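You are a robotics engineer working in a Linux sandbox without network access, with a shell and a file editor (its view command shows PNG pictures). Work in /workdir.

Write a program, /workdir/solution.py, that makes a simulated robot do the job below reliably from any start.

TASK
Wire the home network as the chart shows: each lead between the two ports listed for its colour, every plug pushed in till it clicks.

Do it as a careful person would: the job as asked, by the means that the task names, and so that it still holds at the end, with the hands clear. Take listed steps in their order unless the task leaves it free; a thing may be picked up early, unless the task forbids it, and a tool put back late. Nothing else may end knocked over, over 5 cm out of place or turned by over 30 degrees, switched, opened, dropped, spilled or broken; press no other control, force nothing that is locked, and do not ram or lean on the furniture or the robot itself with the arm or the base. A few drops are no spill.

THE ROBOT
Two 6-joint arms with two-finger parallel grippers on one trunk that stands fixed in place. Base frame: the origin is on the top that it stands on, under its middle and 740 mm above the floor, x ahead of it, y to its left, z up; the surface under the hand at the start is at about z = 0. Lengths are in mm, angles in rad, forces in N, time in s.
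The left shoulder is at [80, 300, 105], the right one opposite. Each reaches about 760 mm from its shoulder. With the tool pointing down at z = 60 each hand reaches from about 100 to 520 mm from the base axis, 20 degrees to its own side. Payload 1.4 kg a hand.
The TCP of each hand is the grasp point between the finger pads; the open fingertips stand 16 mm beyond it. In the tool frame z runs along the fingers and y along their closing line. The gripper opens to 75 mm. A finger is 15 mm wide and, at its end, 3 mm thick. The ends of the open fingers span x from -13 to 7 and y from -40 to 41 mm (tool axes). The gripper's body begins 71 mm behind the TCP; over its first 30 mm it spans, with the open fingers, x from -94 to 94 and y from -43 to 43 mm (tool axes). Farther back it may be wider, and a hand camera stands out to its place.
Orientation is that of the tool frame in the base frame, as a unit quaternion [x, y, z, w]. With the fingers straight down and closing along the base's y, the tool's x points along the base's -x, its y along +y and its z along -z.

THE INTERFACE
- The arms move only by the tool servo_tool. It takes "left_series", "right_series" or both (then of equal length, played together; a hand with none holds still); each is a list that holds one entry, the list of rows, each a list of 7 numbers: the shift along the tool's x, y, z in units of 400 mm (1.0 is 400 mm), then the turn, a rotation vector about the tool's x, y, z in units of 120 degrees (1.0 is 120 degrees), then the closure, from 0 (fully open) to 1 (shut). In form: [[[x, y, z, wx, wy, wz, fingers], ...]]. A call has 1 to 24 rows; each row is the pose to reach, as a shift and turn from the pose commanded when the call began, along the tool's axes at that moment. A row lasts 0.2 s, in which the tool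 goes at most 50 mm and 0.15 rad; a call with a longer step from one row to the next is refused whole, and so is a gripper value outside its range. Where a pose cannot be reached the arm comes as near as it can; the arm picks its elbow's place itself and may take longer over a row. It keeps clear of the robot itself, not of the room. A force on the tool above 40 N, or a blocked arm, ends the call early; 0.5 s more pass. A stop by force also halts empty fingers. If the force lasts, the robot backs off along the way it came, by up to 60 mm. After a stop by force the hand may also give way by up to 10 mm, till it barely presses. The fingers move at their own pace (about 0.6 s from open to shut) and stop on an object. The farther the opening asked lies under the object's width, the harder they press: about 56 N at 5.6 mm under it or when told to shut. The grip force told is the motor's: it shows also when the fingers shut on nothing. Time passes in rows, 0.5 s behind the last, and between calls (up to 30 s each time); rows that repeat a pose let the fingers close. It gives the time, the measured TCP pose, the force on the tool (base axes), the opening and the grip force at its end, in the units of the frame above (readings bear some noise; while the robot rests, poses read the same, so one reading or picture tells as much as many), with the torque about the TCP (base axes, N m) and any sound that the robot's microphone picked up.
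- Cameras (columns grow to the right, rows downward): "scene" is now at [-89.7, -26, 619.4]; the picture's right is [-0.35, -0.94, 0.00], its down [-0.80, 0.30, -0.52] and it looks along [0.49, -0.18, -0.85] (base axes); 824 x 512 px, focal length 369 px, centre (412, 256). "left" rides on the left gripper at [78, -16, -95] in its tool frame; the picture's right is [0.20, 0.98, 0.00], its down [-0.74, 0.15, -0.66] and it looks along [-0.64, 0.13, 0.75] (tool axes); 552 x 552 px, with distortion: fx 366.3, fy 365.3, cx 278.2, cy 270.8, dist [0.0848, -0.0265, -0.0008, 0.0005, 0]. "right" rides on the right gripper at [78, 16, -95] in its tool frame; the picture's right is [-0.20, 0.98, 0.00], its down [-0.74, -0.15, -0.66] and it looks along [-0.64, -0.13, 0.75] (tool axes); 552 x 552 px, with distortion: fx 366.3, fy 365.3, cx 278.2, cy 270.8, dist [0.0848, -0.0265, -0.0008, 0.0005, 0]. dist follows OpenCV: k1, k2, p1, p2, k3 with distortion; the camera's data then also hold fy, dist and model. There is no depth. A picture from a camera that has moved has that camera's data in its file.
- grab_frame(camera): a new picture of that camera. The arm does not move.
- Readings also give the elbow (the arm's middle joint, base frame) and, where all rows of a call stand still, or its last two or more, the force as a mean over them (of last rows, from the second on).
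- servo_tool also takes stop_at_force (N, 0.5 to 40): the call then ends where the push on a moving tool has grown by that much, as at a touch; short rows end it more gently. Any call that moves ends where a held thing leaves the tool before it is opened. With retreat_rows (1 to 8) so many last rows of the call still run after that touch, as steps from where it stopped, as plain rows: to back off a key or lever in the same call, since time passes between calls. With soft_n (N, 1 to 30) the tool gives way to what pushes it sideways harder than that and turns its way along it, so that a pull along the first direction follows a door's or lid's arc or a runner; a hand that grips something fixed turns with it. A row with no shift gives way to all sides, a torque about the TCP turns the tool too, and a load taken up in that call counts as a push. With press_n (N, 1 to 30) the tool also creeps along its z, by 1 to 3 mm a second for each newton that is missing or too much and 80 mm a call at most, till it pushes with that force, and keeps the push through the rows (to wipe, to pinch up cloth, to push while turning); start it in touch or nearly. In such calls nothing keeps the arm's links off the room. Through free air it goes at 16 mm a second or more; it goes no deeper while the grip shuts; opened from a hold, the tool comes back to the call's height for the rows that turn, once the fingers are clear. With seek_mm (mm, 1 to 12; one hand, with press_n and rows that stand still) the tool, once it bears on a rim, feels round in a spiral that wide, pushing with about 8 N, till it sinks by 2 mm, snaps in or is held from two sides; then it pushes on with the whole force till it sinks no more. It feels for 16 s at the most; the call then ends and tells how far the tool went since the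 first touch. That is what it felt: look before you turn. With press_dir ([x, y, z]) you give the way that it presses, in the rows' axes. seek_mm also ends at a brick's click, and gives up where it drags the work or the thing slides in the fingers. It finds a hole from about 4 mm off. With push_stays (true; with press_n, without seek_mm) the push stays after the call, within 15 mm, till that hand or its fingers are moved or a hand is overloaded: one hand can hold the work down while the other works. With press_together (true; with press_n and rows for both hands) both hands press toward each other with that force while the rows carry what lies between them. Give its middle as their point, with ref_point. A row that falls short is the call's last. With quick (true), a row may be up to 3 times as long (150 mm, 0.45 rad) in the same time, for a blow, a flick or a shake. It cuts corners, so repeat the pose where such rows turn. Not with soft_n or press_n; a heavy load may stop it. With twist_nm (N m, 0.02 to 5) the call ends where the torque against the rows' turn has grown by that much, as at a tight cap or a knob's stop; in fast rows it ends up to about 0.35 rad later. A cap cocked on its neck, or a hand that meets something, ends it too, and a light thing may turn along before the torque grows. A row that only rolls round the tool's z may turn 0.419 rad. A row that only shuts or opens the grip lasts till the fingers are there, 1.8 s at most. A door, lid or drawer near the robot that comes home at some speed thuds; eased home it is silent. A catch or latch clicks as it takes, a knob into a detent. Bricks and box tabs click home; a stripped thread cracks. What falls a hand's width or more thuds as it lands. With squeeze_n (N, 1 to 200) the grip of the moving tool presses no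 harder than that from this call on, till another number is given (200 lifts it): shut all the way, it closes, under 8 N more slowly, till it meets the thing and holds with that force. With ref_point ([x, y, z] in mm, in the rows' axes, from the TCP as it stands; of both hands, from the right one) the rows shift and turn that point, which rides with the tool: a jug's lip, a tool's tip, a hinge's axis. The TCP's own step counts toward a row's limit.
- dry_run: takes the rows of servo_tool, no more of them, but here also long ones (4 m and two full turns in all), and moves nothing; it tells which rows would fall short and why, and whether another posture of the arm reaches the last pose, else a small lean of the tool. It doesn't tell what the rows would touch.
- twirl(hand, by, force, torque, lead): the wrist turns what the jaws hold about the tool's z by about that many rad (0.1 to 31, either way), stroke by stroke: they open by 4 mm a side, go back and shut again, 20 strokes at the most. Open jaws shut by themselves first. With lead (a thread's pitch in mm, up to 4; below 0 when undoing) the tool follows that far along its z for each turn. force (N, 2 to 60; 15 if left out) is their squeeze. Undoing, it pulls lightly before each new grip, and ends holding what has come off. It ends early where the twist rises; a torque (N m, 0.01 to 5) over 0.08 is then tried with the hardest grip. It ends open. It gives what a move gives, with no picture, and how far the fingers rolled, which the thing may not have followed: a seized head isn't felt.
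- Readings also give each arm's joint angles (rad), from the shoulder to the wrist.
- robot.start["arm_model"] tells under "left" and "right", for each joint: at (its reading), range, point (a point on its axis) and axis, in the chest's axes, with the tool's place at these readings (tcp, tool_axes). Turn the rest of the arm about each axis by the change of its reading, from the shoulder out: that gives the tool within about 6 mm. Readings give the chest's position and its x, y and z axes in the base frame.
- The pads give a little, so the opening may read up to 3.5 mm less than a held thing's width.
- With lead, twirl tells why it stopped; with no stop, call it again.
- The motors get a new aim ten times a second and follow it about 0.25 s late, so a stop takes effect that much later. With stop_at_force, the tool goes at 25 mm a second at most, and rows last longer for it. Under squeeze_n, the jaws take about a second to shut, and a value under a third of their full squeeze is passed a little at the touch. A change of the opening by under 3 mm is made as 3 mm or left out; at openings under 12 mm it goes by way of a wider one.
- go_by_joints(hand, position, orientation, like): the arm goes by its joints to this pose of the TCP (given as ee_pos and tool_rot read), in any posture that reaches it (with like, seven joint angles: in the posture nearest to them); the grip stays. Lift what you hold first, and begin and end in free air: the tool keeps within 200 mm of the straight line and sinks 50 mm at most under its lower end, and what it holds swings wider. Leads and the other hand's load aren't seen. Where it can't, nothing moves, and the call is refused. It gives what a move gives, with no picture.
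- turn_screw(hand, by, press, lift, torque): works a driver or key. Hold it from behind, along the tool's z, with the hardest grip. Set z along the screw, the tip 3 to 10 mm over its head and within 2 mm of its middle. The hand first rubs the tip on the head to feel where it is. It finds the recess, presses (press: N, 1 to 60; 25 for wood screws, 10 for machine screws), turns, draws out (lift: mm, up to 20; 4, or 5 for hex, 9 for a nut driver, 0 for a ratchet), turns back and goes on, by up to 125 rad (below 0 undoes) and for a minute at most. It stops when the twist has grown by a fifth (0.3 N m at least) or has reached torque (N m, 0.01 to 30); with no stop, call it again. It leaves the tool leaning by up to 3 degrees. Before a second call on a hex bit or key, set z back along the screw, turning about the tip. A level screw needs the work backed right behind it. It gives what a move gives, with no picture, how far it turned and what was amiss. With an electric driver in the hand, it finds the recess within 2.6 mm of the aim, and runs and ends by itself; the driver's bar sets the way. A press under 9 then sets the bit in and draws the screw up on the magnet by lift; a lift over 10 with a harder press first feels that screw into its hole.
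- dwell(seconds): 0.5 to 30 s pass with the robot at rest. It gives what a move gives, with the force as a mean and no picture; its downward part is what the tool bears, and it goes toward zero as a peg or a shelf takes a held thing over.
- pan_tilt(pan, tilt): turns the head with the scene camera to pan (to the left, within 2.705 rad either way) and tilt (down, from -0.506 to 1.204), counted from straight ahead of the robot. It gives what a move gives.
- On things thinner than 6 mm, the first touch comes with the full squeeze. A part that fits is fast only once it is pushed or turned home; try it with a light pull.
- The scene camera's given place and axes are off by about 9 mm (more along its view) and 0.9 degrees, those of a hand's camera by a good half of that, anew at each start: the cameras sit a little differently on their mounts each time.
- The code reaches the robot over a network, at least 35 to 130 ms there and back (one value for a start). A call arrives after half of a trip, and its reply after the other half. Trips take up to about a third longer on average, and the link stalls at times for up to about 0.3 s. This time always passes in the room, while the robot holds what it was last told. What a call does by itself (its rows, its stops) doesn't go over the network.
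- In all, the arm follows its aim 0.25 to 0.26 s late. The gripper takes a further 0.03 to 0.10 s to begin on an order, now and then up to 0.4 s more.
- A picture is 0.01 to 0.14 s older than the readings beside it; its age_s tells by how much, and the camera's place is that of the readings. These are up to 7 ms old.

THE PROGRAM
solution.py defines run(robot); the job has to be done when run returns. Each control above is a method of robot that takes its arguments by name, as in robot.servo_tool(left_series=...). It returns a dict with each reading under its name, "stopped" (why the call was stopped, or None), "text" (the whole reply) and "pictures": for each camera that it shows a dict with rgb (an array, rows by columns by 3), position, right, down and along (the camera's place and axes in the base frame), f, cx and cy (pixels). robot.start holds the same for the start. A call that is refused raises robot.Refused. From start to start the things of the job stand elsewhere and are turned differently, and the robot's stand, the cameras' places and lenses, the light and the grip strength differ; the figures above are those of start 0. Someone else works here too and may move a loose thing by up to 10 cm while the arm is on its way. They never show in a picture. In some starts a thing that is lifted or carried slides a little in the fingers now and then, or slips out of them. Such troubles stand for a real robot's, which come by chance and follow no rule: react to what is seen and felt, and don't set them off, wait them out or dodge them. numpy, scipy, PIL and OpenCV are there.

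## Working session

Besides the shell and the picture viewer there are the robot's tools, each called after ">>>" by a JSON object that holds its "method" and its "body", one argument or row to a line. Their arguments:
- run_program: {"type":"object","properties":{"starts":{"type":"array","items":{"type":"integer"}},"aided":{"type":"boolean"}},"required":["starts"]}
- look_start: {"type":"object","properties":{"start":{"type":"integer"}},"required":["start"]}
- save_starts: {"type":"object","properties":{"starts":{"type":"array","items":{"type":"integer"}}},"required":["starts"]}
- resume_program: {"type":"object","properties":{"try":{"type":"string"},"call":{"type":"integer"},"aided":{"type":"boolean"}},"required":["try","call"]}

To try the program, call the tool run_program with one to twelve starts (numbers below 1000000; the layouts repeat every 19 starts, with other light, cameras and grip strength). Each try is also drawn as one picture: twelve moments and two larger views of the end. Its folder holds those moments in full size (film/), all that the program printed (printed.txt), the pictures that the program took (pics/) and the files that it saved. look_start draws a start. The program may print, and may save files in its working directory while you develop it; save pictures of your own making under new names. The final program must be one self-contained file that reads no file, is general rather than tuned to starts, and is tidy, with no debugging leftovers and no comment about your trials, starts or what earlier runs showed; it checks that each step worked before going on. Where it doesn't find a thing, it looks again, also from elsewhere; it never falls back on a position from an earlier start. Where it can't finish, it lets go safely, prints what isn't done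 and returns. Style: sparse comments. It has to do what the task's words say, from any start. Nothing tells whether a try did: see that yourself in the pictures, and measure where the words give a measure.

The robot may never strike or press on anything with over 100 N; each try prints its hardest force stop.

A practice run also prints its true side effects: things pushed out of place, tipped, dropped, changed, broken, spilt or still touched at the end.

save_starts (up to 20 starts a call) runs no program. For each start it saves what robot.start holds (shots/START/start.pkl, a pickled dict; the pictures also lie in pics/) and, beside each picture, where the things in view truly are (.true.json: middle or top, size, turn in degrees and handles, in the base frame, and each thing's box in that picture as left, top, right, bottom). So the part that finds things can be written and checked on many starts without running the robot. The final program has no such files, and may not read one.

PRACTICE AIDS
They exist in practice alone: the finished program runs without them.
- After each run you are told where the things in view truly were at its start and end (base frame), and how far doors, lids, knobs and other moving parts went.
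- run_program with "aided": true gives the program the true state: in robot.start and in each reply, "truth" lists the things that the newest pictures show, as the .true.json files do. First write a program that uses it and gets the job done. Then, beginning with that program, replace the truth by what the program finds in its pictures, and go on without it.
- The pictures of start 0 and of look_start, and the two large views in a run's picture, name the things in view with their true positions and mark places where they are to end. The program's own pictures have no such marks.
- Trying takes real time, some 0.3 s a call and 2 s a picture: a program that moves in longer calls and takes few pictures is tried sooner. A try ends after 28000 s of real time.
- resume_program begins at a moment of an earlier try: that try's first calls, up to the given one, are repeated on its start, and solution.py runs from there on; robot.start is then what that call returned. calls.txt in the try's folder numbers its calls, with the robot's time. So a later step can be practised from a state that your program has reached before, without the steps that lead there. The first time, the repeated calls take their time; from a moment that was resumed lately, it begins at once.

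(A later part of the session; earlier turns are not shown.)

```bash
cd /workdir && cat src/h_task.py
```

```text
# ---------------------------------------------------------------- the job

LEFT, RIGHT = 0, 1
# The leads in their order, each with the end that goes first and how many of its ends must be in before the next.
STEPS = [("purple", LEFT, 2), ("green", RIGHT, 2), ("pink", LEFT, 2), ("teal", LEFT, 1), ("black", RIGHT, 2),
         ("teal", LEFT, 2), ("blue", RIGHT, 2), ("orange", RIGHT, 2), ("red", LEFT, 2), ("yellow", LEFT, 2)]
# Where a lead's plugs can wait: clear of the leads that come before it, and of those that the second end would fall on.
WAITING = {"purple": (-110, -175), "green": (-190, -90), "pink": (-150, -275), "teal": (-130, -440), "black": (-110, -365),
           "blue": (-185, 30), "orange": (-165, 110), "red": (-100, 240), "yellow": (-110, 130)}
FIRST_LOOKS = {
    "left": [(-110, 250, 90, 0, 10), (-70, 180, 70, 12, 28), (-150, 140, 110, -10, 6), (-120, 30, 90, 5, 20)],
    "right": [(-150, -400, 110, -5, 0), (-70, -330, 70, -12, 28), (-110, -260, 90, 0, 10), (-140, -140, 100, 10, 14)],
}
TABLE = (-330, 0, -520, 380)
CARRY, HIGH = 85.0, 170.0
SURE = 0.5
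# What the robot hides of the table: its fingers, in the tool frame, and its posts and their plates.
FINGERS = np.vstack([corners(np.array(box)) for box in ([(-25, -46, 0), (12, 46, 22)], [(-70, -70, -71), (15, 70, -60)])])
POSTS = [corners(np.array(box) * (1, side, 1)) for side in (-1, 1)
         for box in ([(-40, 0, 0), (45, 50, 60)], [(-40, 185, 0), (85, 415, 15)], [(-30, 250, 0), (115, 350, 150)])]


def cord_length(colour):
    return 270.0 if colour in ("red", "yellow", "black") else 350.0


def inward(colour, port):
    """Positive if the lead's other port is to the left of this one."""
    return 1 if port == CHART[colour][RIGHT] else -1


def off_bow(colour, points):
    """How far these points lie outside the bow that the lead makes once it is plugged in."""
    left, right = (PORTS[port] for port in CHART[colour])
    half = (left - right) / 2
    depth = 44 + cord_length(colour) / 2 - 0.0045 * half ** 2

    def spread(back):
        return half * (1 - ramp(back, 40, depth) ** 2) ** 0.7

    back, aside = -points[..., :1], np.abs(points[..., 1:2] - (left + right) / 2)
    curve = depth * np.sin(np.linspace(0, np.pi / 2, 32))
    gap = np.hypot(back - curve, aside - spread(curve)).min(-1)
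    return np.where((aside < spread(back))[..., 0], -gap, gap)


class Sighting:
    def __init__(self, score, plug, fresh=False):
        self.score, self.plug, self.fresh = score, plug, fresh
        self.middle = middle_of(plug)


class Job:
    def __init__(self, robot):
        self.robot, self.plugged, self.loose = robot, {}, {colour: [] for colour in CHART}
        self.first = {colour: first for colour, first, _ in STEPS}
        self.laid = {colour: [] for colour in CHART}
        self.mishap = self.tried_port = self.scene = self.maps = self.black_cord = self.located = None
        self.failures, self.rebuffs, self.searches, self.fetches = (dict.fromkeys(CHART, 0) for _ in range(4))
        robot.pan_tilt(pan=0.0, tilt=0.95)
        view = View(robot.grab_frame(camera="scene")["pictures"]["scene"])
        guesses = [turn(a * DEG) @ shift(-x, -60) @ view.told for a in (-4, -2, 0, 2, 4) for x in range(370, 551, 20)]
        self.head = find_row(view, guesses, (160, 15), 12)[0]
        rough = self.head @ inv(view.told)
        self.base = shift(rough[0, 3] + rough[2, 3], rough[1, 3]) @ turn(angles(rough)[0])
        self.hands = [Hand(robot, side, self.base, self.plugged) for side in ("left", "right")]
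        first_views = []
        for hand in self.hands:
            for back, up in (0, 0), (-25, 25), (20, 10):
                hand.forget()
                views, agreement = hand.calibrate(np.add(FIRST_LOOKS[hand.side], (back, 0, up, 0, 0)))
                if agreement > 0.64:
                    break
            first_views += views
            hand.withdraw()
        self.overview()
        for view in first_views:
            self.note_plugs(view)

    def open_ports(self, colour):
        return [port for port in CHART[colour] if port not in self.plugged]

    def bows(self):
        return [colour for colour in CHART if not self.open_ports(colour)]

    def likely(self, colour):
        return [seen for seen in self.loose[colour] if seen.score > 0.22][:len(self.open_ports(colour))]

    def use(self, hand):
        for other in self.hands:
            if other is not hand:
                other.withdraw()
        return hand

    def hands_for(self, y):
        return self.hands if y > self.base[1, 3] else self.hands[::-1]

    def from_black(self, plug):
        return np.linalg.norm(self.black_cord - middle_of(plug), axis=1).min()

    def pick(self, hand, colour, plug, hold):
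        self.scene = self.located = None
        self.use(hand).pick(colour, plug, hold, self.from_black(plug) < 70)

    def plugs_in(self, view, colour, area, thorough):
        """Black plugs show poorly from afar and shadows look like them, so they are sought by their cord."""
        if colour != "black":
            return find_plugs(view, colour, area, thorough)
        if not view.on_hand:
            return [(0.35, plug) for plug in self.ends(colour, self.black_cord)]
        return [(score * (1 if self.from_black(plug) < 30 else 0.4), plug) for score, plug in find_plugs(view, colour, area, thorough)]

    def note_plugs(self, view, sought=None):
        """Brings the places of the loose plugs up to date."""
        x, y, _ = view.T[:3, 3]
        area = (max(x + 15, TABLE[0]), x + 270, max(y - 170, TABLE[2]), min(y + 170, TABLE[3])) if view.on_hand else TABLE
        for colour in CHART:
            if not self.open_ports(colour):
                continue
            found = [Sighting(score, plug, view.on_hand) for score, plug in self.plugs_in(view, colour, area, colour == sought)]
            for old in self.loose[colour]:
                spots = carry(old.plug, [(0, 0, 0), (-20, -8, 0), (-20, 8, 0), (-45, 0, 0)])
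                same = [new for new in found if np.linalg.norm(new.middle - old.middle) < 12]
                if colour == "black" and not view.on_hand:
                    old.score *= 0.9 if self.from_black(old.plug) < 15 else 0.2
                elif view.shows(view.project(spots)).all() and not same:
                    old.score *= 0.6 if not view.on_hand else 0.3 if np.hypot(*spots[0, :2] - (x, y)) < 240 else 0.9
                if not same or old.score > same[0].score and (old.fresh or not view.on_hand):
                    found = [new for new in found if new not in same] + [old]
            self.loose[colour] = sorted((seen for seen in found if seen.score > 0.12), key=lambda seen: -seen.score)[:4]

    def overview(self):
        """Looks at the whole table, unless nothing has been touched since the last time."""
        if self.scene:
            return
        for hand in self.hands:
            hand.withdraw()
        self.scene = view = View(self.robot.grab_frame(camera="scene")["pictures"]["scene"])
        view.T = self.head
        for hand in self.hands:
            view.hide(carry(inv(view.T) @ hand.tool(), FINGERS))
        balance(view)
        self.maps, clear = lead_maps(view, GRID), view.hidden.copy()
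        for post in POSTS:
            view.hide(carry(inv(view.told), post))
        self.maps["black"] *= view.shows(view.project(GRID))
        self.black_cord, view.hidden = self.cord("black"), clear
        for port, colour in self.plugged.items():
            hide_plug(view, colour, seat(port, shape_of(colour).nose[0]))
        self.note_plugs(view)

    def cord(self, colour, plug=None):
        """The line of a lead, from behind this plug or else from the end that is plugged in, if one is."""
        if plug is None and len(self.open_ports(colour)) == 2:
            return trace_loose(self.maps, colour, 2 * leg_length(colour) + 15)
        leeway = 12 if plug is None else 4
        if plug is None:
            plug = seat(next(port for port in CHART[colour] if port in self.plugged), 17)
        starts = [(*carry(plug, (-45, y, 0))[:2], heading(plug) + np.pi) for y in range(-leeway, leeway + 1, 2)]
        return trace(self.maps, colour, np.array(starts), 2 * leg_length(colour) - 45)

    def ends(self, colour, line):
        """The loose plugs, as the line of their lead suggests them."""
        parts = [line, line[::-1]][:len(self.open_ports(colour)) * (len(line) > 25)]
        return [lying(colour, *part[-1, :2], np.arctan2(*(part[-2] - part[-9])[1::-1])) for part in parts]

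    def look_at(self, x, y, z=90, yaw=0.0, sought=None):
        hand = self.use(self.hands_for(y)[0])
        hand.opening = 70
        hand.travel(hand.within_reach(x - 35 * np.cos(yaw), y - 35 * np.sin(yaw), z, yaw), pace=40, rest=3)
        view = hand.look()
        self.note_plugs(view, sought)
        return view

    def places_to_look(self, colour):
        def unsure(z):
            return [(*seen.middle[:2], z) for seen in self.loose[colour] if not (seen.fresh and seen.score > SURE)][:2]

        for z in (90, 110):
            self.overview()
            ends = [middle_of(plug) for plug in self.ends(colour, self.cord(colour))]
            middles = ends if len(ends) == 1 else [seen.middle for seen in self.likely(colour)] or ends
            if middles:
                yield *np.mean(middles, 0)[:2], z
            yield from unsure(z)
            yield from [(x, y, z) for x, y, _ in ends if np.hypot(*np.mean(middles, 0)[:2] - (x, y)) > 60]
            self.scene = None
        near = np.mean(middles, 0)[1] if middles else PORTS[self.open_ports(colour)[0]]
        yield from sorted([(x, y, 130) for x in (-90, -220) for y in range(-440, 321, 150)],
                          key=lambda place: abs(place[1] - near))[:2 + 5 * self.searches[colour]]
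        yield from unsure(80)

    def locate(self, colour):
        """The loose plugs of a lead, freshly seen, from left to right."""
        if self.located != colour:
            self.search(colour)
        plugs = [seen.plug for seen in self.likely(colour) if seen.fresh]
        self.searches[colour] = 0 if plugs else self.searches[colour] + 1
        across = sum(T[:3, 1] for T in plugs) + np.eye(3)[1]
        return sorted(plugs, key=lambda T: -middle_of(T) @ across)

    def search(self, colour):
        for seen in self.loose[colour]:
            seen.score, seen.fresh = min(seen.score, 0.45), False
        for k, place in enumerate(self.places_to_look(colour)):
            yaw = (0, 20, -20)[(k // 2 + self.searches[colour]) % 3] * DEG
            with suppress(Mishap):
                self.look_at(*place, yaw, colour if k or self.searches[colour] else None)
            if sum(seen.fresh and seen.score > SURE for seen in self.loose[colour]) >= len(self.open_ports(colour)):
                break
        self.located = colour

    def crossed(self, colour, left, right):
        """Whether the legs of a lead cross, so that the plug on the left belongs on the right."""
        if wrap(heading(left) - heading(right)) < 12 * DEG:
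            return False
        self.overview()
        line = self.cord(colour, left)
        ways = np.unwrap(np.arctan2(*np.diff(line, axis=0).T[1::-1]))
        return len(line) > 35 and np.linalg.norm(line[-4] - middle_of(right)) < 30 and ways[-1] - ways[0] < -2

    def expect(self, colour, *plugs):
        """Notes where the loose plugs of a lead should now be."""
        self.loose[colour] = [Sighting(0.45, plug) for plug in plugs if plug is not None]

    def other_leads(self, colour):
        return np.float32(np.max([self.maps[other] for other in CHART if other != colour], 0) > 0.5)

    def crowding(self, colour, mate, ahead):
        """How much lies on each cell of the table, or will once the leads ahead are in."""
        taken = self.other_leads(colour) + (GRID[..., 0] > -6)
        others = [seen.plug for other in CHART if other != colour for seen in self.likely(other)]
        for plug in others + [mate] * (mate is not None):
            along, aside, _ = np.moveaxis(carry(inv(level(plug)), GRID), -1, 0)
            taken += 2 * (np.hypot(along + 22, aside) < 16) + 0.5 * (np.abs(along + 85) < 50) * (np.abs(aside) < 4)
        for other in set(ahead) | set(self.bows()):
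            gap = off_bow(other, GRID)
            taken += 5 * (gap < 8) + 0.06 * ramp(gap, 45, 8)
        return taken

    def spots(self, colour, wishes, mate, ahead=(), beside=0.0):
        """Places to lay a plug, the best first: near a wish and clear of other leads. Beside leaves room to its left."""
        x, y, _ = np.moveaxis(GRID, -1, 0)
        taken = self.crowding(colour, None if beside else mate, ahead)
        stale = sum(30 * (np.hypot(x - T[0, 3], y - T[1, 3]) < 22) for T in self.laid[colour][-3:])
        allowed = (x >= -270) & (x <= -30) & (y >= -490) & (y <= 340) & (x % 4 == 0) & (y % 4 == 0)
        options = []
        for k, wish in enumerate(wishes):
            around = np.moveaxis(np.mgrid[-80:81:2, -80:81:2, 0:1][..., 0], 0, -1) @ wish[:3, :3]
            footprint = (np.abs(around[..., 0] + 24) < 27) & (np.abs(around[..., 1] - beside / 2) < 16 + abs(beside) / 2)
            cost = 2 * cv2.filter2D(taken, -1, np.float32(footprint)) + np.hypot(x - wish[0, 3], y - wish[1, 3]) + stale + 6 * k
            if mate is not None and not beside:
                cost += 3 * np.maximum(25 - (y - mate[1, 3]) * np.sign(wish[1, 3] - mate[1, 3]), 0)
            slack = allowed.copy()
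            for port in set(CHART[colour]) & set(self.plugged):
                slack &= np.linalg.norm(GRID - 110 * wish[:3, 0] - (-40, PORTS[port], 0), axis=-1) < cord_length(colour) - 100
            options += zip(cost[slack], x[slack], y[slack], [heading(wish)] * slack.sum())
        best = {}
        for _, x, y, yaw in sorted(options):
            best.setdefault((x // 20, y // 20, yaw), (x, y, yaw))
        return [lying(colour, *option) for option in list(best.values())[:120]]

    def wishes(self, colour, plug, mate, ahead):
        """Where a plug would lie best, and how far to its left its mate will follow it."""
        if len(self.open_ports(colour)) == 1:
            port = next(port for port in CHART[colour] if port in self.plugged)
            side = np.sign(heading(plug)) if 45 < abs(heading(plug)) / DEG < 135 else inward(colour, port)
            bend = lying(colour, 5 - leg_length(colour), PORTS[port] + 30 * side)
            return [bend @ turn(side * a * DEG) @ shift(leg_length(colour) - 15) for a in (85, 100, 70, 55, 115, 40)], 0.0
        side = 0.0 if mate is None else np.sign(middle_of(plug)[1] - middle_of(mate)[1])
        place = lying(colour, *WAITING[colour])
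        if mate is not None and np.linalg.norm((mate - place)[:2, 3]) < 55 and not any(
                self.blocks(colour, middle_of(mate), other) for other in ahead):
            return [lying(colour, mate[0, 3], mate[1, 3] + 42 * side)], 0.0
        return [place @ shift(0, 20 * side)], -40 * side * (plug[0, 3] > place[0, 3] + 60)
< truncated lines 278-304 >
...   def fetch(self, colour, plug, mate, ahead=()):
        """Draws a plug that cannot be taken, or is not in sight, into the open by its cord."""
        self.overview()
        self.fetches[colour] += 1
        anchored = len(self.open_ports(colour)) == 1
        # Where the legs touch, a line may jump from one to the other, so each end of the lead takes a turn as its start.
        if plug is not None and (self.fetches[colour] % 2 or not anchored):
            line, beyond = self.cord(colour, plug)[::-1], 45
        elif anchored:
            line = self.cord(colour)
            beyond = 2 * leg_length(colour) - 45 - STEP * len(line)
        else:
            line, beyond = self.cord(colour)[::(-1) ** self.fetches[colour]], 5
        reach = beyond + STEP * np.arange(len(line))[::-1]
        cost = (60 * on_grid(cv2.blur(self.other_leads(colour), (9, 9)), line) + 0.08 * reach
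                + 12 * ramp(line[:, 0], -110, -50) + 3 * np.cos(reach / 8 + 2 * self.fetches[colour]))
        for k in np.argsort(cost):
            if not (2 <= k < len(line) - 2 and 60 < reach[k] < leg_length(colour) - 30 and line[k, 0] < -65):
                continue
            way = np.arctan2(*(line[k + 2] - line[k - 2])[1::-1])
            for hand, yaw in [(hand, way + a) for hand in self.hands_for(line[k, 1]) for a in (0, np.pi)]:
                if all(hand.reaches(hand_pose((*line[k, :2], z), yaw)) for z in (16, CRUISE)):
                    self.scene = self.located = None
                    self.use(hand).pinch(colour, line[k - 2:k + 3], yaw, reach[k])
                    return self.set_down(hand, self.targets(hand, mate, ahead), mate)
        raise Cramped("the cord is out of reach")

    def targets(self, hand, mate, ahead=()):
        """Places for the plug that this hand holds."""
        return self.spots(hand.colour, self.wishes(hand.colour, hand.tool() @ hand.held, mate, ahead)[0], mate, ahead)

    def on_leash(self, colour, plug, grip):
        """This pose, or one nearer to the lead's port if it would draw the cord taut. The hand is so far behind the nose."""
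        for port in set(CHART[colour]) & set(self.plugged):
            way = carry(plug, (-grip - 15, 0, 0)) - (-50, PORTS[port], PORT_Z)
            plug = shift(*-max(np.linalg.norm(way) + grip - cord_length(colour), 0) * unit(way)) @ plug
        return plug

    def set_down(self, hand, targets, mate, beside=0.0):
        colour, here = hand.colour, hand.tool() @ hand.held
        target = next((T for T in targets if hand.can_lay(T) and self.fit_for(colour, T)), None)
        if target is None:
            unturned = lying(colour, min(here[0, 3], -90), here[1, 3], heading(here))
            partly = [shift(*T[:3, 3]) @ turn(heading(here) + share * wrap(heading(T) - heading(here)))
                      for share in (0.7, 0.4, 0) for T in targets[:12]]
            target = next((T for T in partly if hand.can_lay(T)), unturned)
        self.expect(colour, target, target @ shift(0, beside) if beside else mate)
        self.laid[colour].append(target)
        # A plug that hangs by its cord is lifted clear, and the cord is laid out behind it.
        slack = max(np.linalg.norm(hand.held[:3, 3]) - 45, 0)
        route = [shift(*-0.3 * slack * here[:2, 0]) @ raised(level(here), CARRY + 0.3 * slack)]
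        if beside:
            route += [raised(shift(*here[:3, 3]), CARRY + 20)] + [shift(-d, 0, 60) @ target for d in (20, 35)]
        route += [target @ shift(0.5 * slack, 0, 55 + 0.6 * slack), target @ shift(0.15 * slack, 0, 50)]
        hand.bring(*(self.on_leash(colour, plug, slack + 45) for plug in route))
        hand.lay(target)

    def blocks(self, colour, middle, other):
        """Whether a plug that lies here is in the way of another lead."""
        case = (colour, len(self.open_ports(colour)), other)
        behind_plugs = min([seen.middle[0] - 55 for seen in self.likely(other)] + [-140])
        return (off_bow(other, middle) < 14 + 12 * ramp(middle[0], -50, -130)
                or case == ("yellow", 2, "red") and middle[1] > PORTS["firewall LAN"]
                or case == ("teal", 1, "black") and middle[0] > behind_plugs)

    def in_the_way(self, colour, other):
        return [seen.plug for seen in self.likely(colour) if self.blocks(colour, seen.middle, other)]

    def clear(self, step):
        """Moves the plugs of later leads out from where this lead will lie."""
        colour = STEPS[step][0]
        later = [name for name, _, ends in STEPS[step:] if ends == 2]
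        tries = dict.fromkeys(CHART, 0)
        self.overview()
        while True:
            waiting = [other for other in CHART if other != colour and tries[other] < 3 and self.in_the_way(other, colour)]
            if not waiting:
                return
            other = self.located if self.located in waiting and not self.mishap else min(waiting, key=tries.get)
            tries[other] += 1
            with self.attempt(other):
                plugs = self.locate(other)
                blocking = [T for T in plugs if any(T is block for block in self.in_the_way(other, colour))]
                if blocking:
                    # The plug on the side that the lead is to go to, or that the noses point to, moves away from its mate.
                    leftward = WAITING[other][1] - blocking[-1][1, 3] - 20
                    leftward = leftward if abs(leftward) > 70 else heading(blocking[0])
                    plug = blocking[(int(tries[other]) + (leftward > 0)) % len(blocking)]
                    ahead = later[:(later + [other]).index(other)]
                    self.move_plug(other, plug, next((T for T in plugs if T is not plug), None), ahead)
                    tries[other] += 0.5
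                    self.locate(other)

    @contextmanager
    def attempt(self, colour):
        """Where a step fails, the hands put down what they hold."""
        self.mishap = None
        try:
            yield
        except Mishap as mishap:
            self.failures[colour] += 1
            self.rebuffs[colour] += isinstance(mishap, Unseated)
            self.mishap, self.scene, self.located = mishap, None, None
            for hand in self.hands:
                if hand.held is not None:
                    self.put_down(hand)

    def put_down(self, hand):
        colour = hand.colour
        with suppress(Mishap):
            hand.back_out()
            others = [seen.plug for seen in self.loose[colour]] if len(self.open_ports(colour)) == 2 else []
            mate = others[-1] if others else None
            self.set_down(hand, self.targets(hand, mate), mate)
        if hand.held is not None:
            with suppress(Mishap):
                here = hand.tool() @ hand.held
                hand.lay(lying(colour, min(here[0, 3], -60), here[1, 3], heading(here)))
        if hand.held is not None:
            with suppress(Mishap):
                hand.let_go(hand.width + 10)

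    def station(self, hand, helper):
        """A pose in the air for the plug that one hand holds, with its nose toward the other hand."""
        colour, tail = hand.colour, (-120, 0, 0)
        here = carry(level(hand.tool() @ hand.held), tail)
        anchors = [(-100, PORTS[port], PORT_Z) for port in CHART[colour] if port in self.plugged]

        def cost(plug):
            taut = sum(max(np.linalg.norm(carry(plug, tail) - anchor) + 170 - cord_length(colour), 0) for anchor in anchors)
            return np.linalg.norm(carry(plug, tail) - here) + 60 * abs(heading(plug)) + 4 * taut

        trials = [shift(x, y, 110) @ turn(-share * helper.quarter(), -30 * DEG)
                  for x in (-115, -150, -185) for y in range(-330, 171, 25) for share in (0.7, 0.85, 1, 1.15)]
        for plug in sorted(trials, key=cost):
            holds = hand.holding(plug), plug @ grasp_pose(colour, shift(-25))
            if all(hand.reaches(tool, 0.15) for tool in holds) and helper.can_help(plug) and hand.allowed(*holds):
                return plug
        raise Mishap("no place where the hands can meet")

    def turn_over(self, hand, flip):
        """With the other hand's help, gets the held plug upright and into a firm hold."""
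        helper = next(other for other in self.hands if other is not hand)
        station, quarter = self.station(hand, helper), helper.quarter()

        def spin(*strokes):
            for start, end in strokes:
                helper.spin(hand, gap, start, end)
            hand.study(station)

        hand.go(hand.holding(station), pace=22)
        with helper.helping(hand) as gap:
            if hand.on_side() or not hand.firm():
                spin((0, quarter * hand.on_side()))
                flip = hand.inverted()
            if flip:
                before = np.mean(hand.latch)
                spin((quarter, 0), (quarter, 0))
                if hand.inverted() and np.mean(hand.latch) < before:
                    spin((0, quarter), (0, quarter))
        self.rebuffs[hand.colour] = 0

    def take(self, colour, plug, mate, port):
        """Gets a plug upright into the firm hold of a hand that reaches the port. Gives that hand."""
        ways = [(hand, hold) for hand, hold in self.ways(colour, plug, FIRM + LIGHT[:3], (plug[1, 3] + 2 * PORTS[port]) / 3)
                if hand.reaches(grasp_pose(colour, seat(port, 15)))]
        if not ways:
            raise Cramped("the plug is out of reach")
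        hand, hold = ways[0]
        self.pick(hand, colour, plug, hold)
        self.expect(colour, mate)
        if not hand.firm():
            target = next((T for T in self.targets(hand, mate) if hand.takes(colour, T, along=-8) and hand.can_lay(T)), None)
            if target is not None:
                hand.bring(raised(level(plug), 60), raised(target, 60))
                hand.lean_back(target)
        above = raised(level(hand.tool() @ hand.held), CARRY)
        hand.bring(above)
        if shape_of(colour) is NETWORK and min(hand.latch) < 1 and not hand.on_side():
            hand.study(above)
        # A plug that keeps failing to go in may be the wrong way up, which a USB plug does not show.
        flip = hand.inverted() or self.rebuffs[colour] > (1 if shape_of(colour) is USB else 3)
        if flip or hand.on_side() or not hand.firm():
            self.turn_over(hand, flip)
        return hand

    def plug_end(self, colour, setbacks):
        """Plugs in one end of a lead, or lays a plug so that this can be done."""
        plugs, ports = self.locate(colour), self.open_ports(colour)
        if not plugs:
            return self.fetch(colour, None, None)
        if len(plugs) == 2 and self.crossed(colour, *plugs):
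            plugs.reverse()
        end = self.first[colour] % len(ports)
        plug, port = plugs[min(end, len(plugs) - 1)], ports[end]
        mate = next((T for T in plugs if T is not plug), None)
        if len(ports) == 2 and setbacks % 5 < 2:
            for this, other in (plug, mate), (mate, plug):
                if this is not None and any(off_bow(bow, middle_of(this)) < -5 for bow in self.bows()):
                    with suppress(Cramped):
                        return self.fetch(colour, this, other)
        if setbacks % 5 in (2, 4):
            return (self.move_plug if setbacks % 5 == 2 else self.fetch)(colour, plug, mate)
        try:
            hand = self.take(colour, plug, mate, port)
        except Cramped:
            return self.move_plug(colour, plug, mate)
        plug, route = level(hand.tool() @ hand.held), []
        if mate is not None and abs(mate[1, 3] - plug[1, 3]) < 100:
            # Lifted high, the lead passes over its neighbours rather than sweeping them along.
            way = PORTS[port] - plug[1, 3]
            height = HIGH if abs(way) > 140 else CARRY
            route = [raised(plug, height), shift(min(plug[0, 3], -30), plug[1, 3] + np.clip(way, -120, 120), height)]
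        hand.bring(*route, shift(-30, PORTS[port], 72))
        self.tried_port = port
        return hand.plug_in(port)

    def port_view(self, port, aside=25, z=85):
        view = self.look_at(0, PORTS[port] + aside, z)
        view.hidden = view.behind_hand
        return view

    def inspect(self, ports):
        """Looks at these ports. Notes which are empty, and pushes home a plug that is only part way in."""
        view = None
        for port in sorted(ports, key=PORTS.get):
            colour = next(colour for colour in CHART if port in CHART[colour])
            with self.attempt(colour):
                if view is None or abs(view.T[1, 3] - PORTS[port]) > 50:
                    view = self.port_view(port)
                short = shortfall(view, colour, port)
                for place in (-10, 75), (45, 75), (15, 105):
                    if port in self.plugged and short > 3.5:
                        short = min(short, shortfall(self.port_view(port, *place), colour, port))
                if short == np.inf:
                    self.plugged.pop(port, None)
                elif short > 3.5 or port not in self.plugged:
                    self.mend(port, colour)

    def mend(self, port, colour):
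        grasp = grasp_pose(colour, seat(port, 8), (44 * DEG, 0.0))
        hand = self.use(max(self.hands_for(PORTS[port]), key=lambda hand: hand.reaches(grasp)))
        hand.opening, hand.clicked = 25, False
        hand.travel(shift(0, 0, 30) @ grasp)
        hand.finish(port, colour)

    def wire(self, colour, ends):
        setbacks = 0
        for _ in range(16):
            missing = len(self.open_ports(colour))
            if 2 - missing >= ends or self.searches[colour] > 2:
                break
            self.tried_port = None
            with self.attempt(colour):
                self.plug_end(colour, setbacks)
            if self.mishap and self.tried_port:
                self.inspect([self.tried_port])
            setbacks = 0 if self.tried_port else setbacks + 1
            if setbacks % 5 == 3:
                self.first[colour] = 1 - self.first[colour]
        self.searches[colour] = 0

    def run(self):
        for _ in range(3):
            for step, (colour, _, ends) in enumerate(STEPS):
                if ends == 2 and self.open_ports(colour):
                    with self.attempt(colour):
                        self.clear(step)
                self.wire(colour, ends)
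                if ends == 1:
                    with self.attempt(colour):
                        self.overview()
                    if not self.in_the_way(STEPS[step + 1][0], colour):
                        self.wire(colour, 2)
            self.inspect(list(self.plugged))
            if len(self.bows()) == len(CHART):
                break
        for hand in self.hands:
            with suppress(Mishap):
                hand.withdraw()
        for colour in CHART:
            for port in self.open_ports(colour):
                print(f"Not done: the {colour} lead is not in {port}.")


def run(robot):
    Job(robot).run()
```

```bash
cd /workdir && cat src/g_hand.py
```

```text
# ---------------------------------------------------------------- what a hand does with a plug

TILT = 30 * DEG
CRUISE = 78.0
TOUCH = 0.5
# Holds, each the fingers' tilt and the hand's turn against the plug. The firm ones can push it home.
FIRM = [(TILT, a * DEG) for a in (0, 22, -22)]
LIGHT = [(8 * DEG, a * DEG) for a in (0, 25, -25, 180)]
# Places for the pads, each how far ahead of the body's rear, whether above the cords, and how poor a choice it is.
PLACES = [(d, False, 0.1 * abs(d - 3)) for d in (-1, 1, 3, 5, 8, 12)] + [(d, True, 2 + 0.1 * abs(d - 6)) for d in (3, 6, 9, 12)]
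NEARBY = np.mgrid[-12:13, -12:13, -12:13].reshape(3, 25, -1).T


class Cramped(Mishap):
    """The plug cannot be taken as it lies."""


class Fumbled(Mishap):
    """The fingers did not get hold of the plug."""


class Unseated(Mishap):
    """The plug did not go home."""


def raised(T, z):
    return shift(0, 0, max(z - T[2, 3], 0)) @ T


def level(plug):
    return shift(*plug[:3, 3]) @ turn(heading(plug))


def lying(colour, x, y, yaw=0.0):
    return shift(x, y, shape_of(colour).rest) @ turn(yaw)


def grasp_pose(colour, plug, hold=FIRM[0], along=0.0, aside=0.0):
    """The tool with its pads so far ahead of the rear of the plug's body, and down to its underside."""
    shape = shape_of(colour)
    pads = shift(*carry(plug, (shape.back + 7.5 + along, 0, 0))) @ turn(heading(plug) + hold[1])
    tilt = hold[0] + np.clip(plug[2, 0], -0.35, 0.07)
    return pads @ hand_pose((-5, aside, -shape.rest), 0, tilt) @ shift(-5, 0, -16)


def nose_hold(plug, roll, depth):
    """The tool that faces a plug, with its fingertips so far along the nose."""
    return plug @ turn(np.pi, 90 * DEG) @ turn(roll) @ shift(3, 0, depth - 16)


class Surroundings:
    """What lies round a plug, on a half-millimetre grid.

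    The cords of plugged leads are off the table near the row. Dark tells whether the black lead may be near.
    """

    def __init__(self, view, colour, plug, plugged, dark):
        self.shape = shape = shape_of(colour)
        self.plug, self.ports = level(plug), np.array([PORTS[port] for port in plugged])
        xs, ys = np.arange(-100, 20, 0.5), np.arange(-40, 40.1, 0.5)
        x, y = np.meshgrid(xs, ys, indexing="ij")
        points = grid_on(level(plug), xs, ys, 3 - shape.rest)
        half = np.where(x > shape.back, shape.body[1] / 2, np.where(x > -shape.length, 4.2, CORD / 2))
        foreign = [other for other in HUES if other != colour]
        self.covered = clutter(view, grid_on(plug, xs[80:200], ys[76:85], 4), foreign).sum() > 40

        hidden = view.hidden.copy()
        for box in (shape.nose_box, shape.body_box):
            view.hide(carry(inv(view.T) @ plug, corners(box + [[-0.5], [0.5]])))
        same, bright, white, black = (clutter(view, points, colours) for colours in ([colour], HUES, ["white"], ["black"]))
        rise = ramp(points[..., :1], -140, -50) * (0, 0, 24)
        hung = {other for port, other in plugged.items() if abs(PORTS[port] - plug[1, 3]) < 80} - {colour, "black"}
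        hanging = np.any([clutter(view, points + k * rise, [other]) for k in (0.5, 0.75, 1) for other in hung]
                         + [points[..., 0] > -3], 0) & (rise[..., 2] > 4)
        view.hidden = hidden

        def thick(mask, radius):
            return cv2.morphologyEx(np.uint8(mask), cv2.MORPH_OPEN, disc(radius)) > 0

        own = (np.abs(y) < half) & (x < 0)
        self.covered |= (hanging & own & (points[..., 0] < -3)).sum() > 40
        # What is dark right beside a lead is its shadow.
        black &= dark & (cv2.dilate(np.uint8(bright | white | own), disc(11)) == 0)
        self.own = own | thick(same & bright & (np.abs(y) < half + 2 + 6 * ramp(-x, 40, 70)), 1)
        near = cv2.dilate(np.uint8(self.own), disc(2)) > 0
        self.high = (thick(bright & ~near | black, 8) | thick(white | hanging, 2)) & ~near
        self.low = thick(bright | black, 2) & ~near | self.high

    def strikes(self, pads, hold):
        """Whether the upper part of the fingers would meet the row or a plug in it."""
        tall = DEVICES["server"][1] - 25 < self.plug[1, 3] < DEVICES["server"][0] + 25
        ahead = np.linspace(-25, 15, 9) if hold in FIRM else np.linspace(-10, 34 + 12 * tall, 9)
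        x, y, _ = grid_on(self.plug @ pads, ahead, np.linspace(-19, 19, 9), 0).reshape(-1, 3).T
        return x.max() > -1 or (np.abs(y[x > -50, None] - self.ports) < 7).any()

    def fingers(self, hold):
        """The best place for the pads, then the fingers' offset to the left, their opening and their room."""
        span, across = np.meshgrid(np.arange(-11, 5.5) if hold in FIRM else np.arange(-7, 7.5), np.arange(-28, 28.1, 0.5))
        offsets, options = across[:, 0], []
        for along, above, cost in PLACES:
            pads = shift(self.shape.back + 7.5 + along) @ turn(hold[1])
            others = self.high if above else self.low
            room = 0.5 * cv2.distanceTransform(np.uint8(~(self.own | others)), cv2.DIST_L2, 3)
            spots = 2 * (carry(pads, np.dstack([span, across, 0 * span]))[..., 1::-1] + (40, 100))
            # The jaws must not sweep anything else in.
            met = offsets[sample(np.float32(others), spots).max(1) > 0.5]
            beyond = (offsets >= met[met >= 0].min(initial=99)) | (offsets <= met[met <= 0].max(initial=-99))
            free = np.minimum(sample(room, spots).min(1) - 1.7, np.where(beyond, -2, 5.5))
            merit = free - 0.12 * np.abs(np.abs(offsets) - 9)
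            left, right = (np.where(side * offsets > 0, merit, -np.inf).argmax() for side in (1, -1))
            least = min(free[left], free[right])
            if not self.strikes(pads, hold):
                options.append((min(merit[left], merit[right]) - cost - 4 * (least < 0.3), along, above,
                                (offsets[left] + offsets[right]) / 2, offsets[left] - offsets[right] - 3.2, least))
        if not options:
            raise Cramped("no room for the fingers")
        return max(options)[1:]


class Hand(Arm):
    gripped, covered, latch = 0.0, False, ()

    def go(self, *targets, **how):
        """A move through free air."""
        self.move(*targets, **how)
        self.adrift |= np.abs((self.aim - self.q) / LAG).max() > 5
        self.check()

    def check(self):
        stopped, self.stopped = self.stopped, False
        if self.held is not None and self.width < max(self.gripped - 3, 0.7):
            self.gripped = self.width
            if self.width < 0.7:
                self.held = None
            raise Mishap("the plug slipped")
        if stopped:
            raise Mishap("the arm was stopped")

    def travel(self, target, height=CRUISE, **how):
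        self.go(raised(self.tool(), height), raised(target, height), target, **how)

    def within_reach(self, x, y, z, yaw=0.0, tilt=14 * DEG):
        """The nearest pose to this one that the arm can take."""
        x = min(x, -45)
        for dx, dy in sorted(np.mgrid[-80:81:20, -100:101:20].reshape(2, -1).T.tolist(), key=np.linalg.norm):
            tool = hand_pose((x + dx, y + dy, z), yaw, tilt)
            if x + dx <= -45 and self.reaches(tool):
                return tool
        raise Mishap("out of reach")

    def takes(self, colour, plug, hold=FIRM[0], along=0.0):
        grasp = grasp_pose(colour, plug, hold, along)
        return self.reaches(grasp) and self.reaches(shift(0, 0, 55) @ grasp)

    def home(self):
        return hand_pose((*carry(self.base, (300, 345 if self.side == "left" else -345, 0))[:2], 150), 0, 12 * DEG)

    def withdraw(self):
        """Goes to its own side, out of the other hand's way."""
        home = self.home()
        if np.linalg.norm((self.tool() - home)[:3, 3]) > 30:
            try:
                self.go(raised(self.tool(), CRUISE), home, pace=40, rest=0)
            except Mishap:
                self.play([self.joints(T, self.chain.at)[0] for T in (raised(self.tool(), 150), home)])
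                self.check()

    def calibrate(self, poses):
        """Finds the camera's place on the hand and the arm's errors. Gives the pictures and how well they match the row."""
        shots = []
        for x, y, z, yaw, tilt in poses:
            self.go(self.within_reach(x, y, z, yaw * DEG, tilt * DEG), pace=40, rest=4)
            shots.append((self.picture(), self.q))
        brightest = View(self.robot.start["pictures"][self.side])
        brightest.rgb = np.max([brightest.rgb] + [view.rgb for view, _ in shots], 0)
        self.mount = fit_mount(brightest, self.width, self.told_mount)[0]
        for view, _ in shots:
            hide_fingers(view, self.mount, self.width)
        # The ports repeat, so the picture that matches best goes first, and the others are sought close to that.
        finds = [find_row_near(view, self.tool(q) @ self.mount, 42) for view, q in shots]
        order = np.argsort([-agreement for _, agreement in finds])
        for k in order:
            view, self.q = shots[k]
            found = max(finds[k], find_row_near(view, self.tool() @ self.mount, 12), key=lambda find: find[1])
            view.placed = self.sight(view, True, found[0])
            balance(view)
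        self.q = shots[-1][1]
        return [view for view, _ in shots], np.mean([row_agreement(view, view.T) for view, _ in shots])

    def close_look(self, learn=True, both=False):
        view = self.look(learn)
        hide_fingers(view, self.mount, self.width, both)
        view.tool = view.T @ inv(self.mount)
        return view

    def hover(self, colour, plug, hold):
        """Looks at a plug from just above it. Gives the picture and the plug's pose."""
        self.travel(shift(0, 0, 32) @ grasp_pose(colour, plug, hold), settle=True)
        view = self.close_look(both=True)
        fitted, good = fit_lying(view, colour, plug)
        if good.sum() >= max(16, 0.4 * len(good)):
            return view, fitted
        x, y, _ = middle_of(plug)
        found = find_plugs(view, colour, (x - 16, x + 16, y - 16, y + 16), True)
        if not found:
            raise Mishap("the plug is not there")
        return view, grounded(view, colour, found[0][1])

    def fumble(self, reason):
        self.let_go(min(self.width + 10, 30))
        raise Fumbled(reason)

    def descend(self, grasp, careful, deeper):
        """Lowers the open fingers, aiming so much deeper. False if they come to rest well above the grasp."""
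        if careful or abs((inv(grasp) @ self.tool())[1, 3]) > 3:
            self.go(shift(0, 0, 24) @ grasp, pace=8, settle=True)
        self.move(shift(0, 0, 20) @ grasp, shift(0, 0, -deeper) @ grasp, pace=6)
        if self.stopped or self.tool()[2, 3] > grasp[2, 3] + 20:
            self.fumble("the fingers met something")
        return self.tool()[2, 3] < grasp[2, 3] + max(7.5, 3 - deeper)

    def pick(self, colour, plug, hold, dark):
        """Takes hold of a plug."""
        self.opening = 32
        view, plug = self.hover(colour, plug, hold)
        around = Surroundings(view, colour, plug, self.plugged, dark)
        along, above, aside, opening, room = around.fingers(hold)
        self.opening, self.covered = opening if room > -1 else opening + 3, around.covered
        plug = self.tool() @ inv(view.tool) @ plug
        for dodge in np.array([0, 1.8, -1.8]) * np.copysign(1, aside):
            if self.descend(grasp_pose(colour, plug, hold, along, aside - dodge), room < 3.5 or dodge, -CORD if above else 7):
                break
        plug = inv(self.tool()) @ plug
        if not above and room > 1.5 and middle_of(self.tool() @ plug)[2] < 7.5 and self.tips() < 5:
            self.feel_table()
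        self.close_on(colour, self.tool() @ plug, along, above)

    def close_on(self, colour, plug, along, above):
        """Shuts the fingers on the plug that lies between them."""
        shape, view = shape_of(colour), self.close_look(learn=False, both=True)
        view.T = self.tool() @ self.mount
        plug = fit_close(view, colour, plug, False)
        self.latch = [latch_up(view, plug)]
        pivot = shift(shape.back + 7.5 + along)
        ahead = unit(-self.tool()[:3, 0] * (1, 1, 0))
        spot = (plug @ pivot)[:3, 3] - carry(self.tool(), (5, 0, 16))
        off = np.clip(spot @ ahead - 5, -8, 8)
        # Where the plug lies on something, the fingertips must stay above that.
        rise = spot[2] - shape.rest if spot[2] > 10.5 else 0
        if abs(off) > 3.5 or rise:
            there = shift(*off * ahead[:2], rise) @ self.tool()
            self.go(shift(0, 0, 4) @ self.tool(), shift(0, 0, 4) @ there, there, pace=3)
        elif not above:
            self.play([self.q - SAG])
        self.clasp(shape, above or rise)
        self.colour, self.gripped = colour, self.width
        self.holds(fit_close(view, colour, plug, True) if self.on_side() else plug, pivot)
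        self.examine()

    def holds(self, plug, pivot):
        """Notes the hold on a plug that lay here. The jaws centre it and square it to themselves, about the pivot."""
        guess = inv(self.tool()) @ plug @ pivot
        axis, across = unit(guess[:3, 0] * (1, 0, 1)), np.array([0, np.sign(guess[1, 1]), 0])
        guess = pose(np.array([axis, across, np.cross(axis, across)]).T, guess[:3, 3] * (1, 0, 1))
        self.held, self.gripped = guess @ inv(pivot), self.width

    def examine(self):
        view = self.close_look(learn=False)
        self.latch.append(latch_up(view, self.refit(view)[0]))

    def study(self, plug):
        """Judges the held plug afresh, at this pose and another near it."""
        poses = [self.holding(plug @ turn(yaw * DEG, pitch * DEG)) for yaw, pitch in ((0, 20), (20, 0), (-20, 0))]
        self.latch = []
        for tool in [tool for tool in poses if self.reaches(tool)][:1] + [self.holding(plug)]:
            self.go(tool, rest=3)
            self.gripped = self.width
            self.examine()

    def on_side(self):
        return not -1.6 < self.gripped - shape_of(self.colour).body[1] < 0.6

    def inverted(self):
        return shape_of(self.colour) is NETWORK and np.mean(self.latch) < 1

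    def firm(self, within=13 * DEG):
        return abs(np.arctan2(self.held[2, 0], -self.held[2, 2]) - TILT) < within

    def clasp(self, shape, above):
        """Shuts the fingers gently: higher up if they catch a cord as well, lower if they catch nothing."""
        opening, diagonal = self.opening, np.hypot(*shape.body[1:])
        for step in (3.5 if above else 7.0, 3.0, 2.0, 0):
            self.shut(GENTLE)
            if shape.body[1] + 0.6 < self.width < diagonal:
                # Sliding down the sides of a tipped plug, they set it square.
                self.move(shift(0, 0, 3) @ self.tool(), pace=3, rest=0)
                self.bear_down(10)
            wide, narrow = self.width > shape.body[1] + 1.5, self.width < shape.body[2] - 1.5
            if self.stopped or not step or not (wide or narrow and self.tips() > 3):
                break
            self.spread(max(opening, self.width + 4))
            self.go(shift(0, 0, step if wide else -step) @ self.tool(), pace=3)
        if not self.stopped:
            self.shut(SNUG)
        if self.stopped or not shape.body[2] - 2 < self.width < diagonal:
            self.fumble("the grip missed")

    def lean_back(self, plug):
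        """Makes a light hold firm. The plug is set on the table here, and turns between the fingers as they lean back."""
        self.lower(plug)
        pivot = shift(carry(inv(self.held), (0, 0, 16))[0])
        grasp = grasp_pose(self.colour, plug, (TILT + 4 * DEG, 0.0), pivot[0, 3] - shape_of(self.colour).back - 7.5)
        self.squeeze = GENTLE
        self.go(shift(0, 0, -3) @ self.tool(), shift(0, 0, -4) @ grasp, pace=8)
        self.bear_down(5)
        self.shut(SNUG)
        self.check()
        self.holds(self.tool() @ inv(grasp) @ plug, pivot)
        self.latch = []
        self.examine()

    def pinch(self, colour, points, yaw, reach):
        """Takes a cord at the middle one of these points, which lead toward a nose that is so far ahead."""
        middle, way = points[len(points) // 2], points[-1] - points[0]
        self.opening = 36
        self.travel(hand_pose((*middle[:2], 50), yaw), settle=True)
        view = self.close_look(both=True)
        moved = cord_shift(view, colour, points)
        if moved is None:
            raise Mishap("the cord is not there")
        x, y, _ = carry(self.tool() @ inv(view.tool), middle + moved)
        for dodge in (0, 3.5, -3.5):
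            self.opening = 16
            self.descend(hand_pose((x, y, 16), yaw) @ shift(0, dodge), True, 9)
            self.play([self.q - SAG])
            self.shut(2 * GENTLE)
            if self.stopped or self.width > 1.5:
                break
        if self.stopped or not 1.5 < self.width < 7:
            self.fumble("the grip missed")
        self.shut(SNUG)
        self.held = inv(self.tool()) @ lying(colour, x, y, np.arctan2(way[1], way[0])) @ shift(reach)
        self.colour, self.gripped, self.covered = colour, 0.0, True

    def holding(self, plug):
        """The tool's pose for the held plug to be here."""
        return plug @ inv(self.held)

    def bring(self, *places, pace=22):
        """Lifts the held plug, from under a cord if need be, and carries it through those of these poses that are in reach."""
        here = self.tool() @ self.held
        drawn = self.holding(shift(*(-40 * level(here)[:2, 0]), 1) @ here)
        if self.covered and self.reaches(drawn):
            self.go(drawn, raised(drawn, CRUISE), pace=12, rest=0)
        else:
            self.go(raised(self.tool(), 45), pace=12, rest=0)
        self.covered = False
        tools = [self.holding(plug) for plug in places]
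        self.go(*[tool for tool in tools[:-1] if self.reaches(tool)], tools[-1], pace=pace, rest=0)

    def let_go(self, opening):
        self.held = None
        self.spread(opening)
        self.move(raised(shift(0, 0, 25) @ self.tool(), CRUISE), pace=15, rest=0)
        self.stopped = False

    def lower(self, plug):
        # The hand's body clears the table only up to a certain tilt.
        plug = plug @ turn(0, max(np.arccos(np.clip(-self.holding(plug)[2, 2], -1, 1)) - 35 * DEG, 0))
        self.go(self.holding(shift(0, 0, 14) @ plug), self.holding(plug), pace=10)

    def lay(self, plug):
        self.lower(plug)
        self.let_go(self.width + 10)

    def bare(self):
        """How much of the held plug the other hand can take."""
        return min(-4 - carry(inv(self.held), (-16, 0, 4.6))[0], 11)

    def quarter(self):
        """The roll that brings the camera from under the hand to its side, when it faces the other hand."""
        return 90 * DEG if self.side == "right" else -90 * DEG

    def standby(self, plug):
        return shift(0, 0, 80) @ nose_hold(plug, self.quarter() / 2, -70)

    def can_help(self, plug):
        poses = [nose_hold(plug, roll, depth) for depth in (12, -20) for roll in (0, self.quarter())]
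        return all(self.reaches(tool, 0.2) for tool in poses + [self.standby(plug)])

    @contextmanager
    def helping(self, holder):
        """Comes to face the plug in the other hand, and leaves again. Gives how far that hand is seen to be off its readings."""
        plug, match = holder.tool() @ holder.held, -0.0006 * (NEARBY ** 2).sum(-1)
        standby = self.joints(self.standby(plug), self.chain.at)[0]
        self.opening = 44
        try:
            self.play([standby])
            for share in (0, 0.5, 1):
                self.go(nose_hold(plug, share * self.quarter(), -20), rest=4)
                match += finger_match(self.picture(), holder.tool(), holder.width, NEARBY)
            yield shift(*NEARBY.reshape(-1, 3)[match.argmax()])
        finally:
            self.spread(32)
            self.move(self.tool() @ shift(0, 0, -20), pace=15, rest=0)
            self.play([standby, self.joints(self.home(), self.chain.at)[0]])
            self.stopped = False

    def spin(self, holder, gap, start, end):
        """Takes a plug by its nose from the other hand, rolls from start to end and gives it back."""
        plug, shape = gap @ holder.tool() @ holder.held, shape_of(holder.colour)
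        self.opening = 28
        self.go(nose_hold(plug, start, -12), settle=True)
        for more in (1, 6, 11, 15):
            self.go(nose_hold(plug, start, holder.bare() + more), pace=5)
            self.shut(SNUG)
            if self.width > shape.nose[2] - 2:
                break
            self.spread(28)
        if not shape.nose[2] - 2 < self.width < shape.body[1] + 1.5:
            raise Mishap("the other hand missed the nose")
        self.check()
        held = inv(self.tool()) @ plug @ shift(-1.3 * more)
        held[1, 3], holder.held, self.squeeze = 0, None, 2 * SNUG
        holder.spread(30)
        self.go(self.tool() @ turn(end - start))
        holder.take_back(inv(gap) @ self.tool() @ held @ turn(0, 0, end - start))
        self.spread(28)
        self.go(self.tool() @ shift(0, 0, -25), pace=10, rest=0)

    def take_back(self, plug):
        """Takes a firm hold of a plug that the other hand has by its nose."""
        shape = shape_of(self.colour)
        for deeper in (0.5, 4, -3):
            self.go(plug @ shift(0, 0, -deeper) @ grasp_pose(self.colour, np.eye(4), along=2), pace=12, settle=True)
            self.shut(SNUG)
            if shape.body[2] - 2 < self.width < shape.body[1] + 1.5:
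                return self.holds(plug, shift(shape.back + 9.5))
            self.spread(30)
        raise Fumbled("the grip missed")

    def refit(self, view):
        """Finds the plug between the fingers anew, also where it has slid. Gives the fit and the share of edges that agree."""
        roll = turn(0, 0, self.on_side() * 90 * DEG)
        guess = view.tool @ self.held @ roll
        plug, _, good = fit_plug(view, self.colour, guess, guess, (0.8, 0.3, 0.8, 0.01, 0.02, 0.012), FINE)
        if good.sum() < 0.7 * len(good):
            slid, _, better = fit_plug(view, self.colour, guess, guess, (3, 0.3, 3, 0.01, 0.1, 0.012), (6,) + FINE, 16)
            if better.sum() > max(1.15 * good.sum(), 0.5 * len(better)):
                plug, good = slid, better
        self.held = inv(view.tool) @ plug @ inv(roll)
        return plug, good.sum() / max(len(good), 1)

    def offset(self, port):
        """Where the held plug's nose is seen to be, from the port's mouth."""
        return (inv(seat(port, 0)) @ self.close_look(learn=False).tool @ self.held)[:3, 3]

    def prod(self, port, aside, start=-8):
        """Brings the nose against the device, so far to the left of the port and above it."""
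        back, ahead = (self.holding(seat(port, depth) @ shift(0, *aside)) for depth in (start, 2.5))
        aims, q = self.path((back, 4), (ahead, 2.5))
        self.play(aims + [aims[-1] + self.bearing(q, force * np.eye(6)[0]) for force in (0, 1.5, 3.5, 3.5)])
        self.check()
        return self.offset(port)

    def gauge(self, port):
        """Touches the face above the port, which tells how far from the camera the nose is."""
        depth = self.prod(port, (0, 14), -14)[0]
        ray = self.tool()[:3, :3] @ unit(self.held[:3, 3] - self.mount[:3, 3])
        self.held = shift(*np.clip(TOUCH - depth, -12, 12) / ray[0] * ray @ self.tool()[:3, :3]) @ self.held
        self.go(self.holding(shift(0, 0, 14) @ seat(port, -9)), self.holding(seat(port, -9)), pace=6, rest=0)

    def rock(self, port, force, depth, cycles=3, thrust=0.0):
        """Pushes the held plug on, rocking it from side to side. Thrust along the fingers adds to what the wrist can give."""
        tool = self.holding(seat(port, depth))
        q = self.joints(tool)[0]
        push, twisting = self.bearing(q, np.eye(6)[0]), self.bearing(q, 1100 * np.eye(6)[5])
        push *= min(force, ((0.45 - np.abs(twisting)) / np.abs(push)).min())
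        T, J = self.chain.forward(q + self.error[6:12])
        push += thrust * T[:3, 2] @ J[:3] / STIFFNESS
        return self.play([q - SAG + push + way * twisting for way in (1, 1, -1, -1) * cycles + (0,)])

    def ease(self, port, depth):
        q = self.joints(self.holding(seat(port, depth)))[0]
        self.play([q - SAG + self.bearing(q, 2 * np.eye(6)[0]) + SHAKE * a for a in (1.5, -1.2, 0.9, 0)])

    def enter(self, port):
        """Sets the held plug's nose into the port."""
        self.squeeze = FULL
        self.go(self.holding(shift(0, 0, 30) @ seat(port, -20)), self.holding(shift(0, 0, 14) @ seat(port, -15)), pace=15)
        share = self.refit(self.close_look())[1]
        if share < (0.1 if self.colour == "black" else 0.3) or not self.firm(17 * DEG):
            raise Mishap("the plug has shifted between the fingers")
        self.gauge(port)
        lean, last = np.zeros(2), np.full(2, np.inf)
        for dither in [(0, 0), (0, 0), (0, 1.5), (0, -1.5), (1.5, 0), (-1.5, 0), (0, 3), (0, -3)]:
            seen = self.prod(port, lean + dither)
            depth, miss = seen[0], seen[1:]
            if np.linalg.norm(miss) > 12:
                break
            # A nose that comes to the same place whatever the aim is caught by the port's mouth.
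            caught = np.linalg.norm(miss - last) < 0.5
            if caught or np.linalg.norm(miss - dither) < 2 or depth > 1.5 and np.linalg.norm(miss) < 3.8:
                self.rock(port, 20 if caught else 12, 4, 2, 4 * caught)
                seen = self.offset(port)
                if self.clicked or seen[0] > np.clip(depth + 1.5, 2, 4.5) and np.linalg.norm(seen[1:]) < 3.8:
                    return
            lean, last = np.clip(lean - 0.8 * (miss - dither), -8, 8), miss
        raise Unseated("the plug missed its port")

    def press(self, port, forces):
        """Pushes the plug on till it clicks."""
        home = shape_of(self.colour).nose[0]
        for force, thrust in forces:
            if self.clicked or not self.rock(port, force, home - 2, 3, thrust):
                break
        self.ease(port, home if self.clicked else home - 4)

    def push_home(self, port, colour, tilt):
        """Takes a half-seated plug with the hand low behind it, which gives a harder push, and presses it on."""
        shape = shape_of(colour)
        plug = seat(port, shape.nose[0] - 4)
        grasp = grasp_pose(colour, plug, (tilt, 0.0), -1)
        self.held = None
        self.spread(shape.body[1] + 10)
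        self.go(shift(0, 0, 16) @ grasp, pace=10, settle=True)
        self.look()
        self.go(grasp, pace=5)
        self.shut(SNUG)
        self.squeeze, self.gripped = FULL, self.width
        self.held, self.colour = inv(self.close_look(learn=False).tool) @ plug, colour
        self.check()
        self.press(port, [(24, 3), (30, 7), (30, 11), (30, 0)])

    def finish(self, port, colour):
        for tilt in (44, 48):
            if not self.clicked:
                self.push_home(port, colour, tilt * DEG)
        if not self.clicked and port not in self.plugged:
            raise Unseated("no click")
        self.plugged[port] = colour
        self.let_go(self.width + 11)

    def plug_in(self, port):
        self.clicked = False
        self.enter(port)
        self.press(port, [(18, 4), (24, 7), (24, 11)])
        self.finish(port, self.colour)

    def can_lay(self, plug):
        return self.reaches(self.holding(plug)) and self.reaches(shift(0, 0, 55) @ self.holding(plug))

    def back_out(self):
        """Draws the held plug straight back, if it is at a port."""
        here = self.tool() @ self.held
        if here[0, 3] > -30 and here[2, 3] > 15:
            self.go(self.holding(shift(-30 - here[0, 3]) @ here), pace=6)
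```

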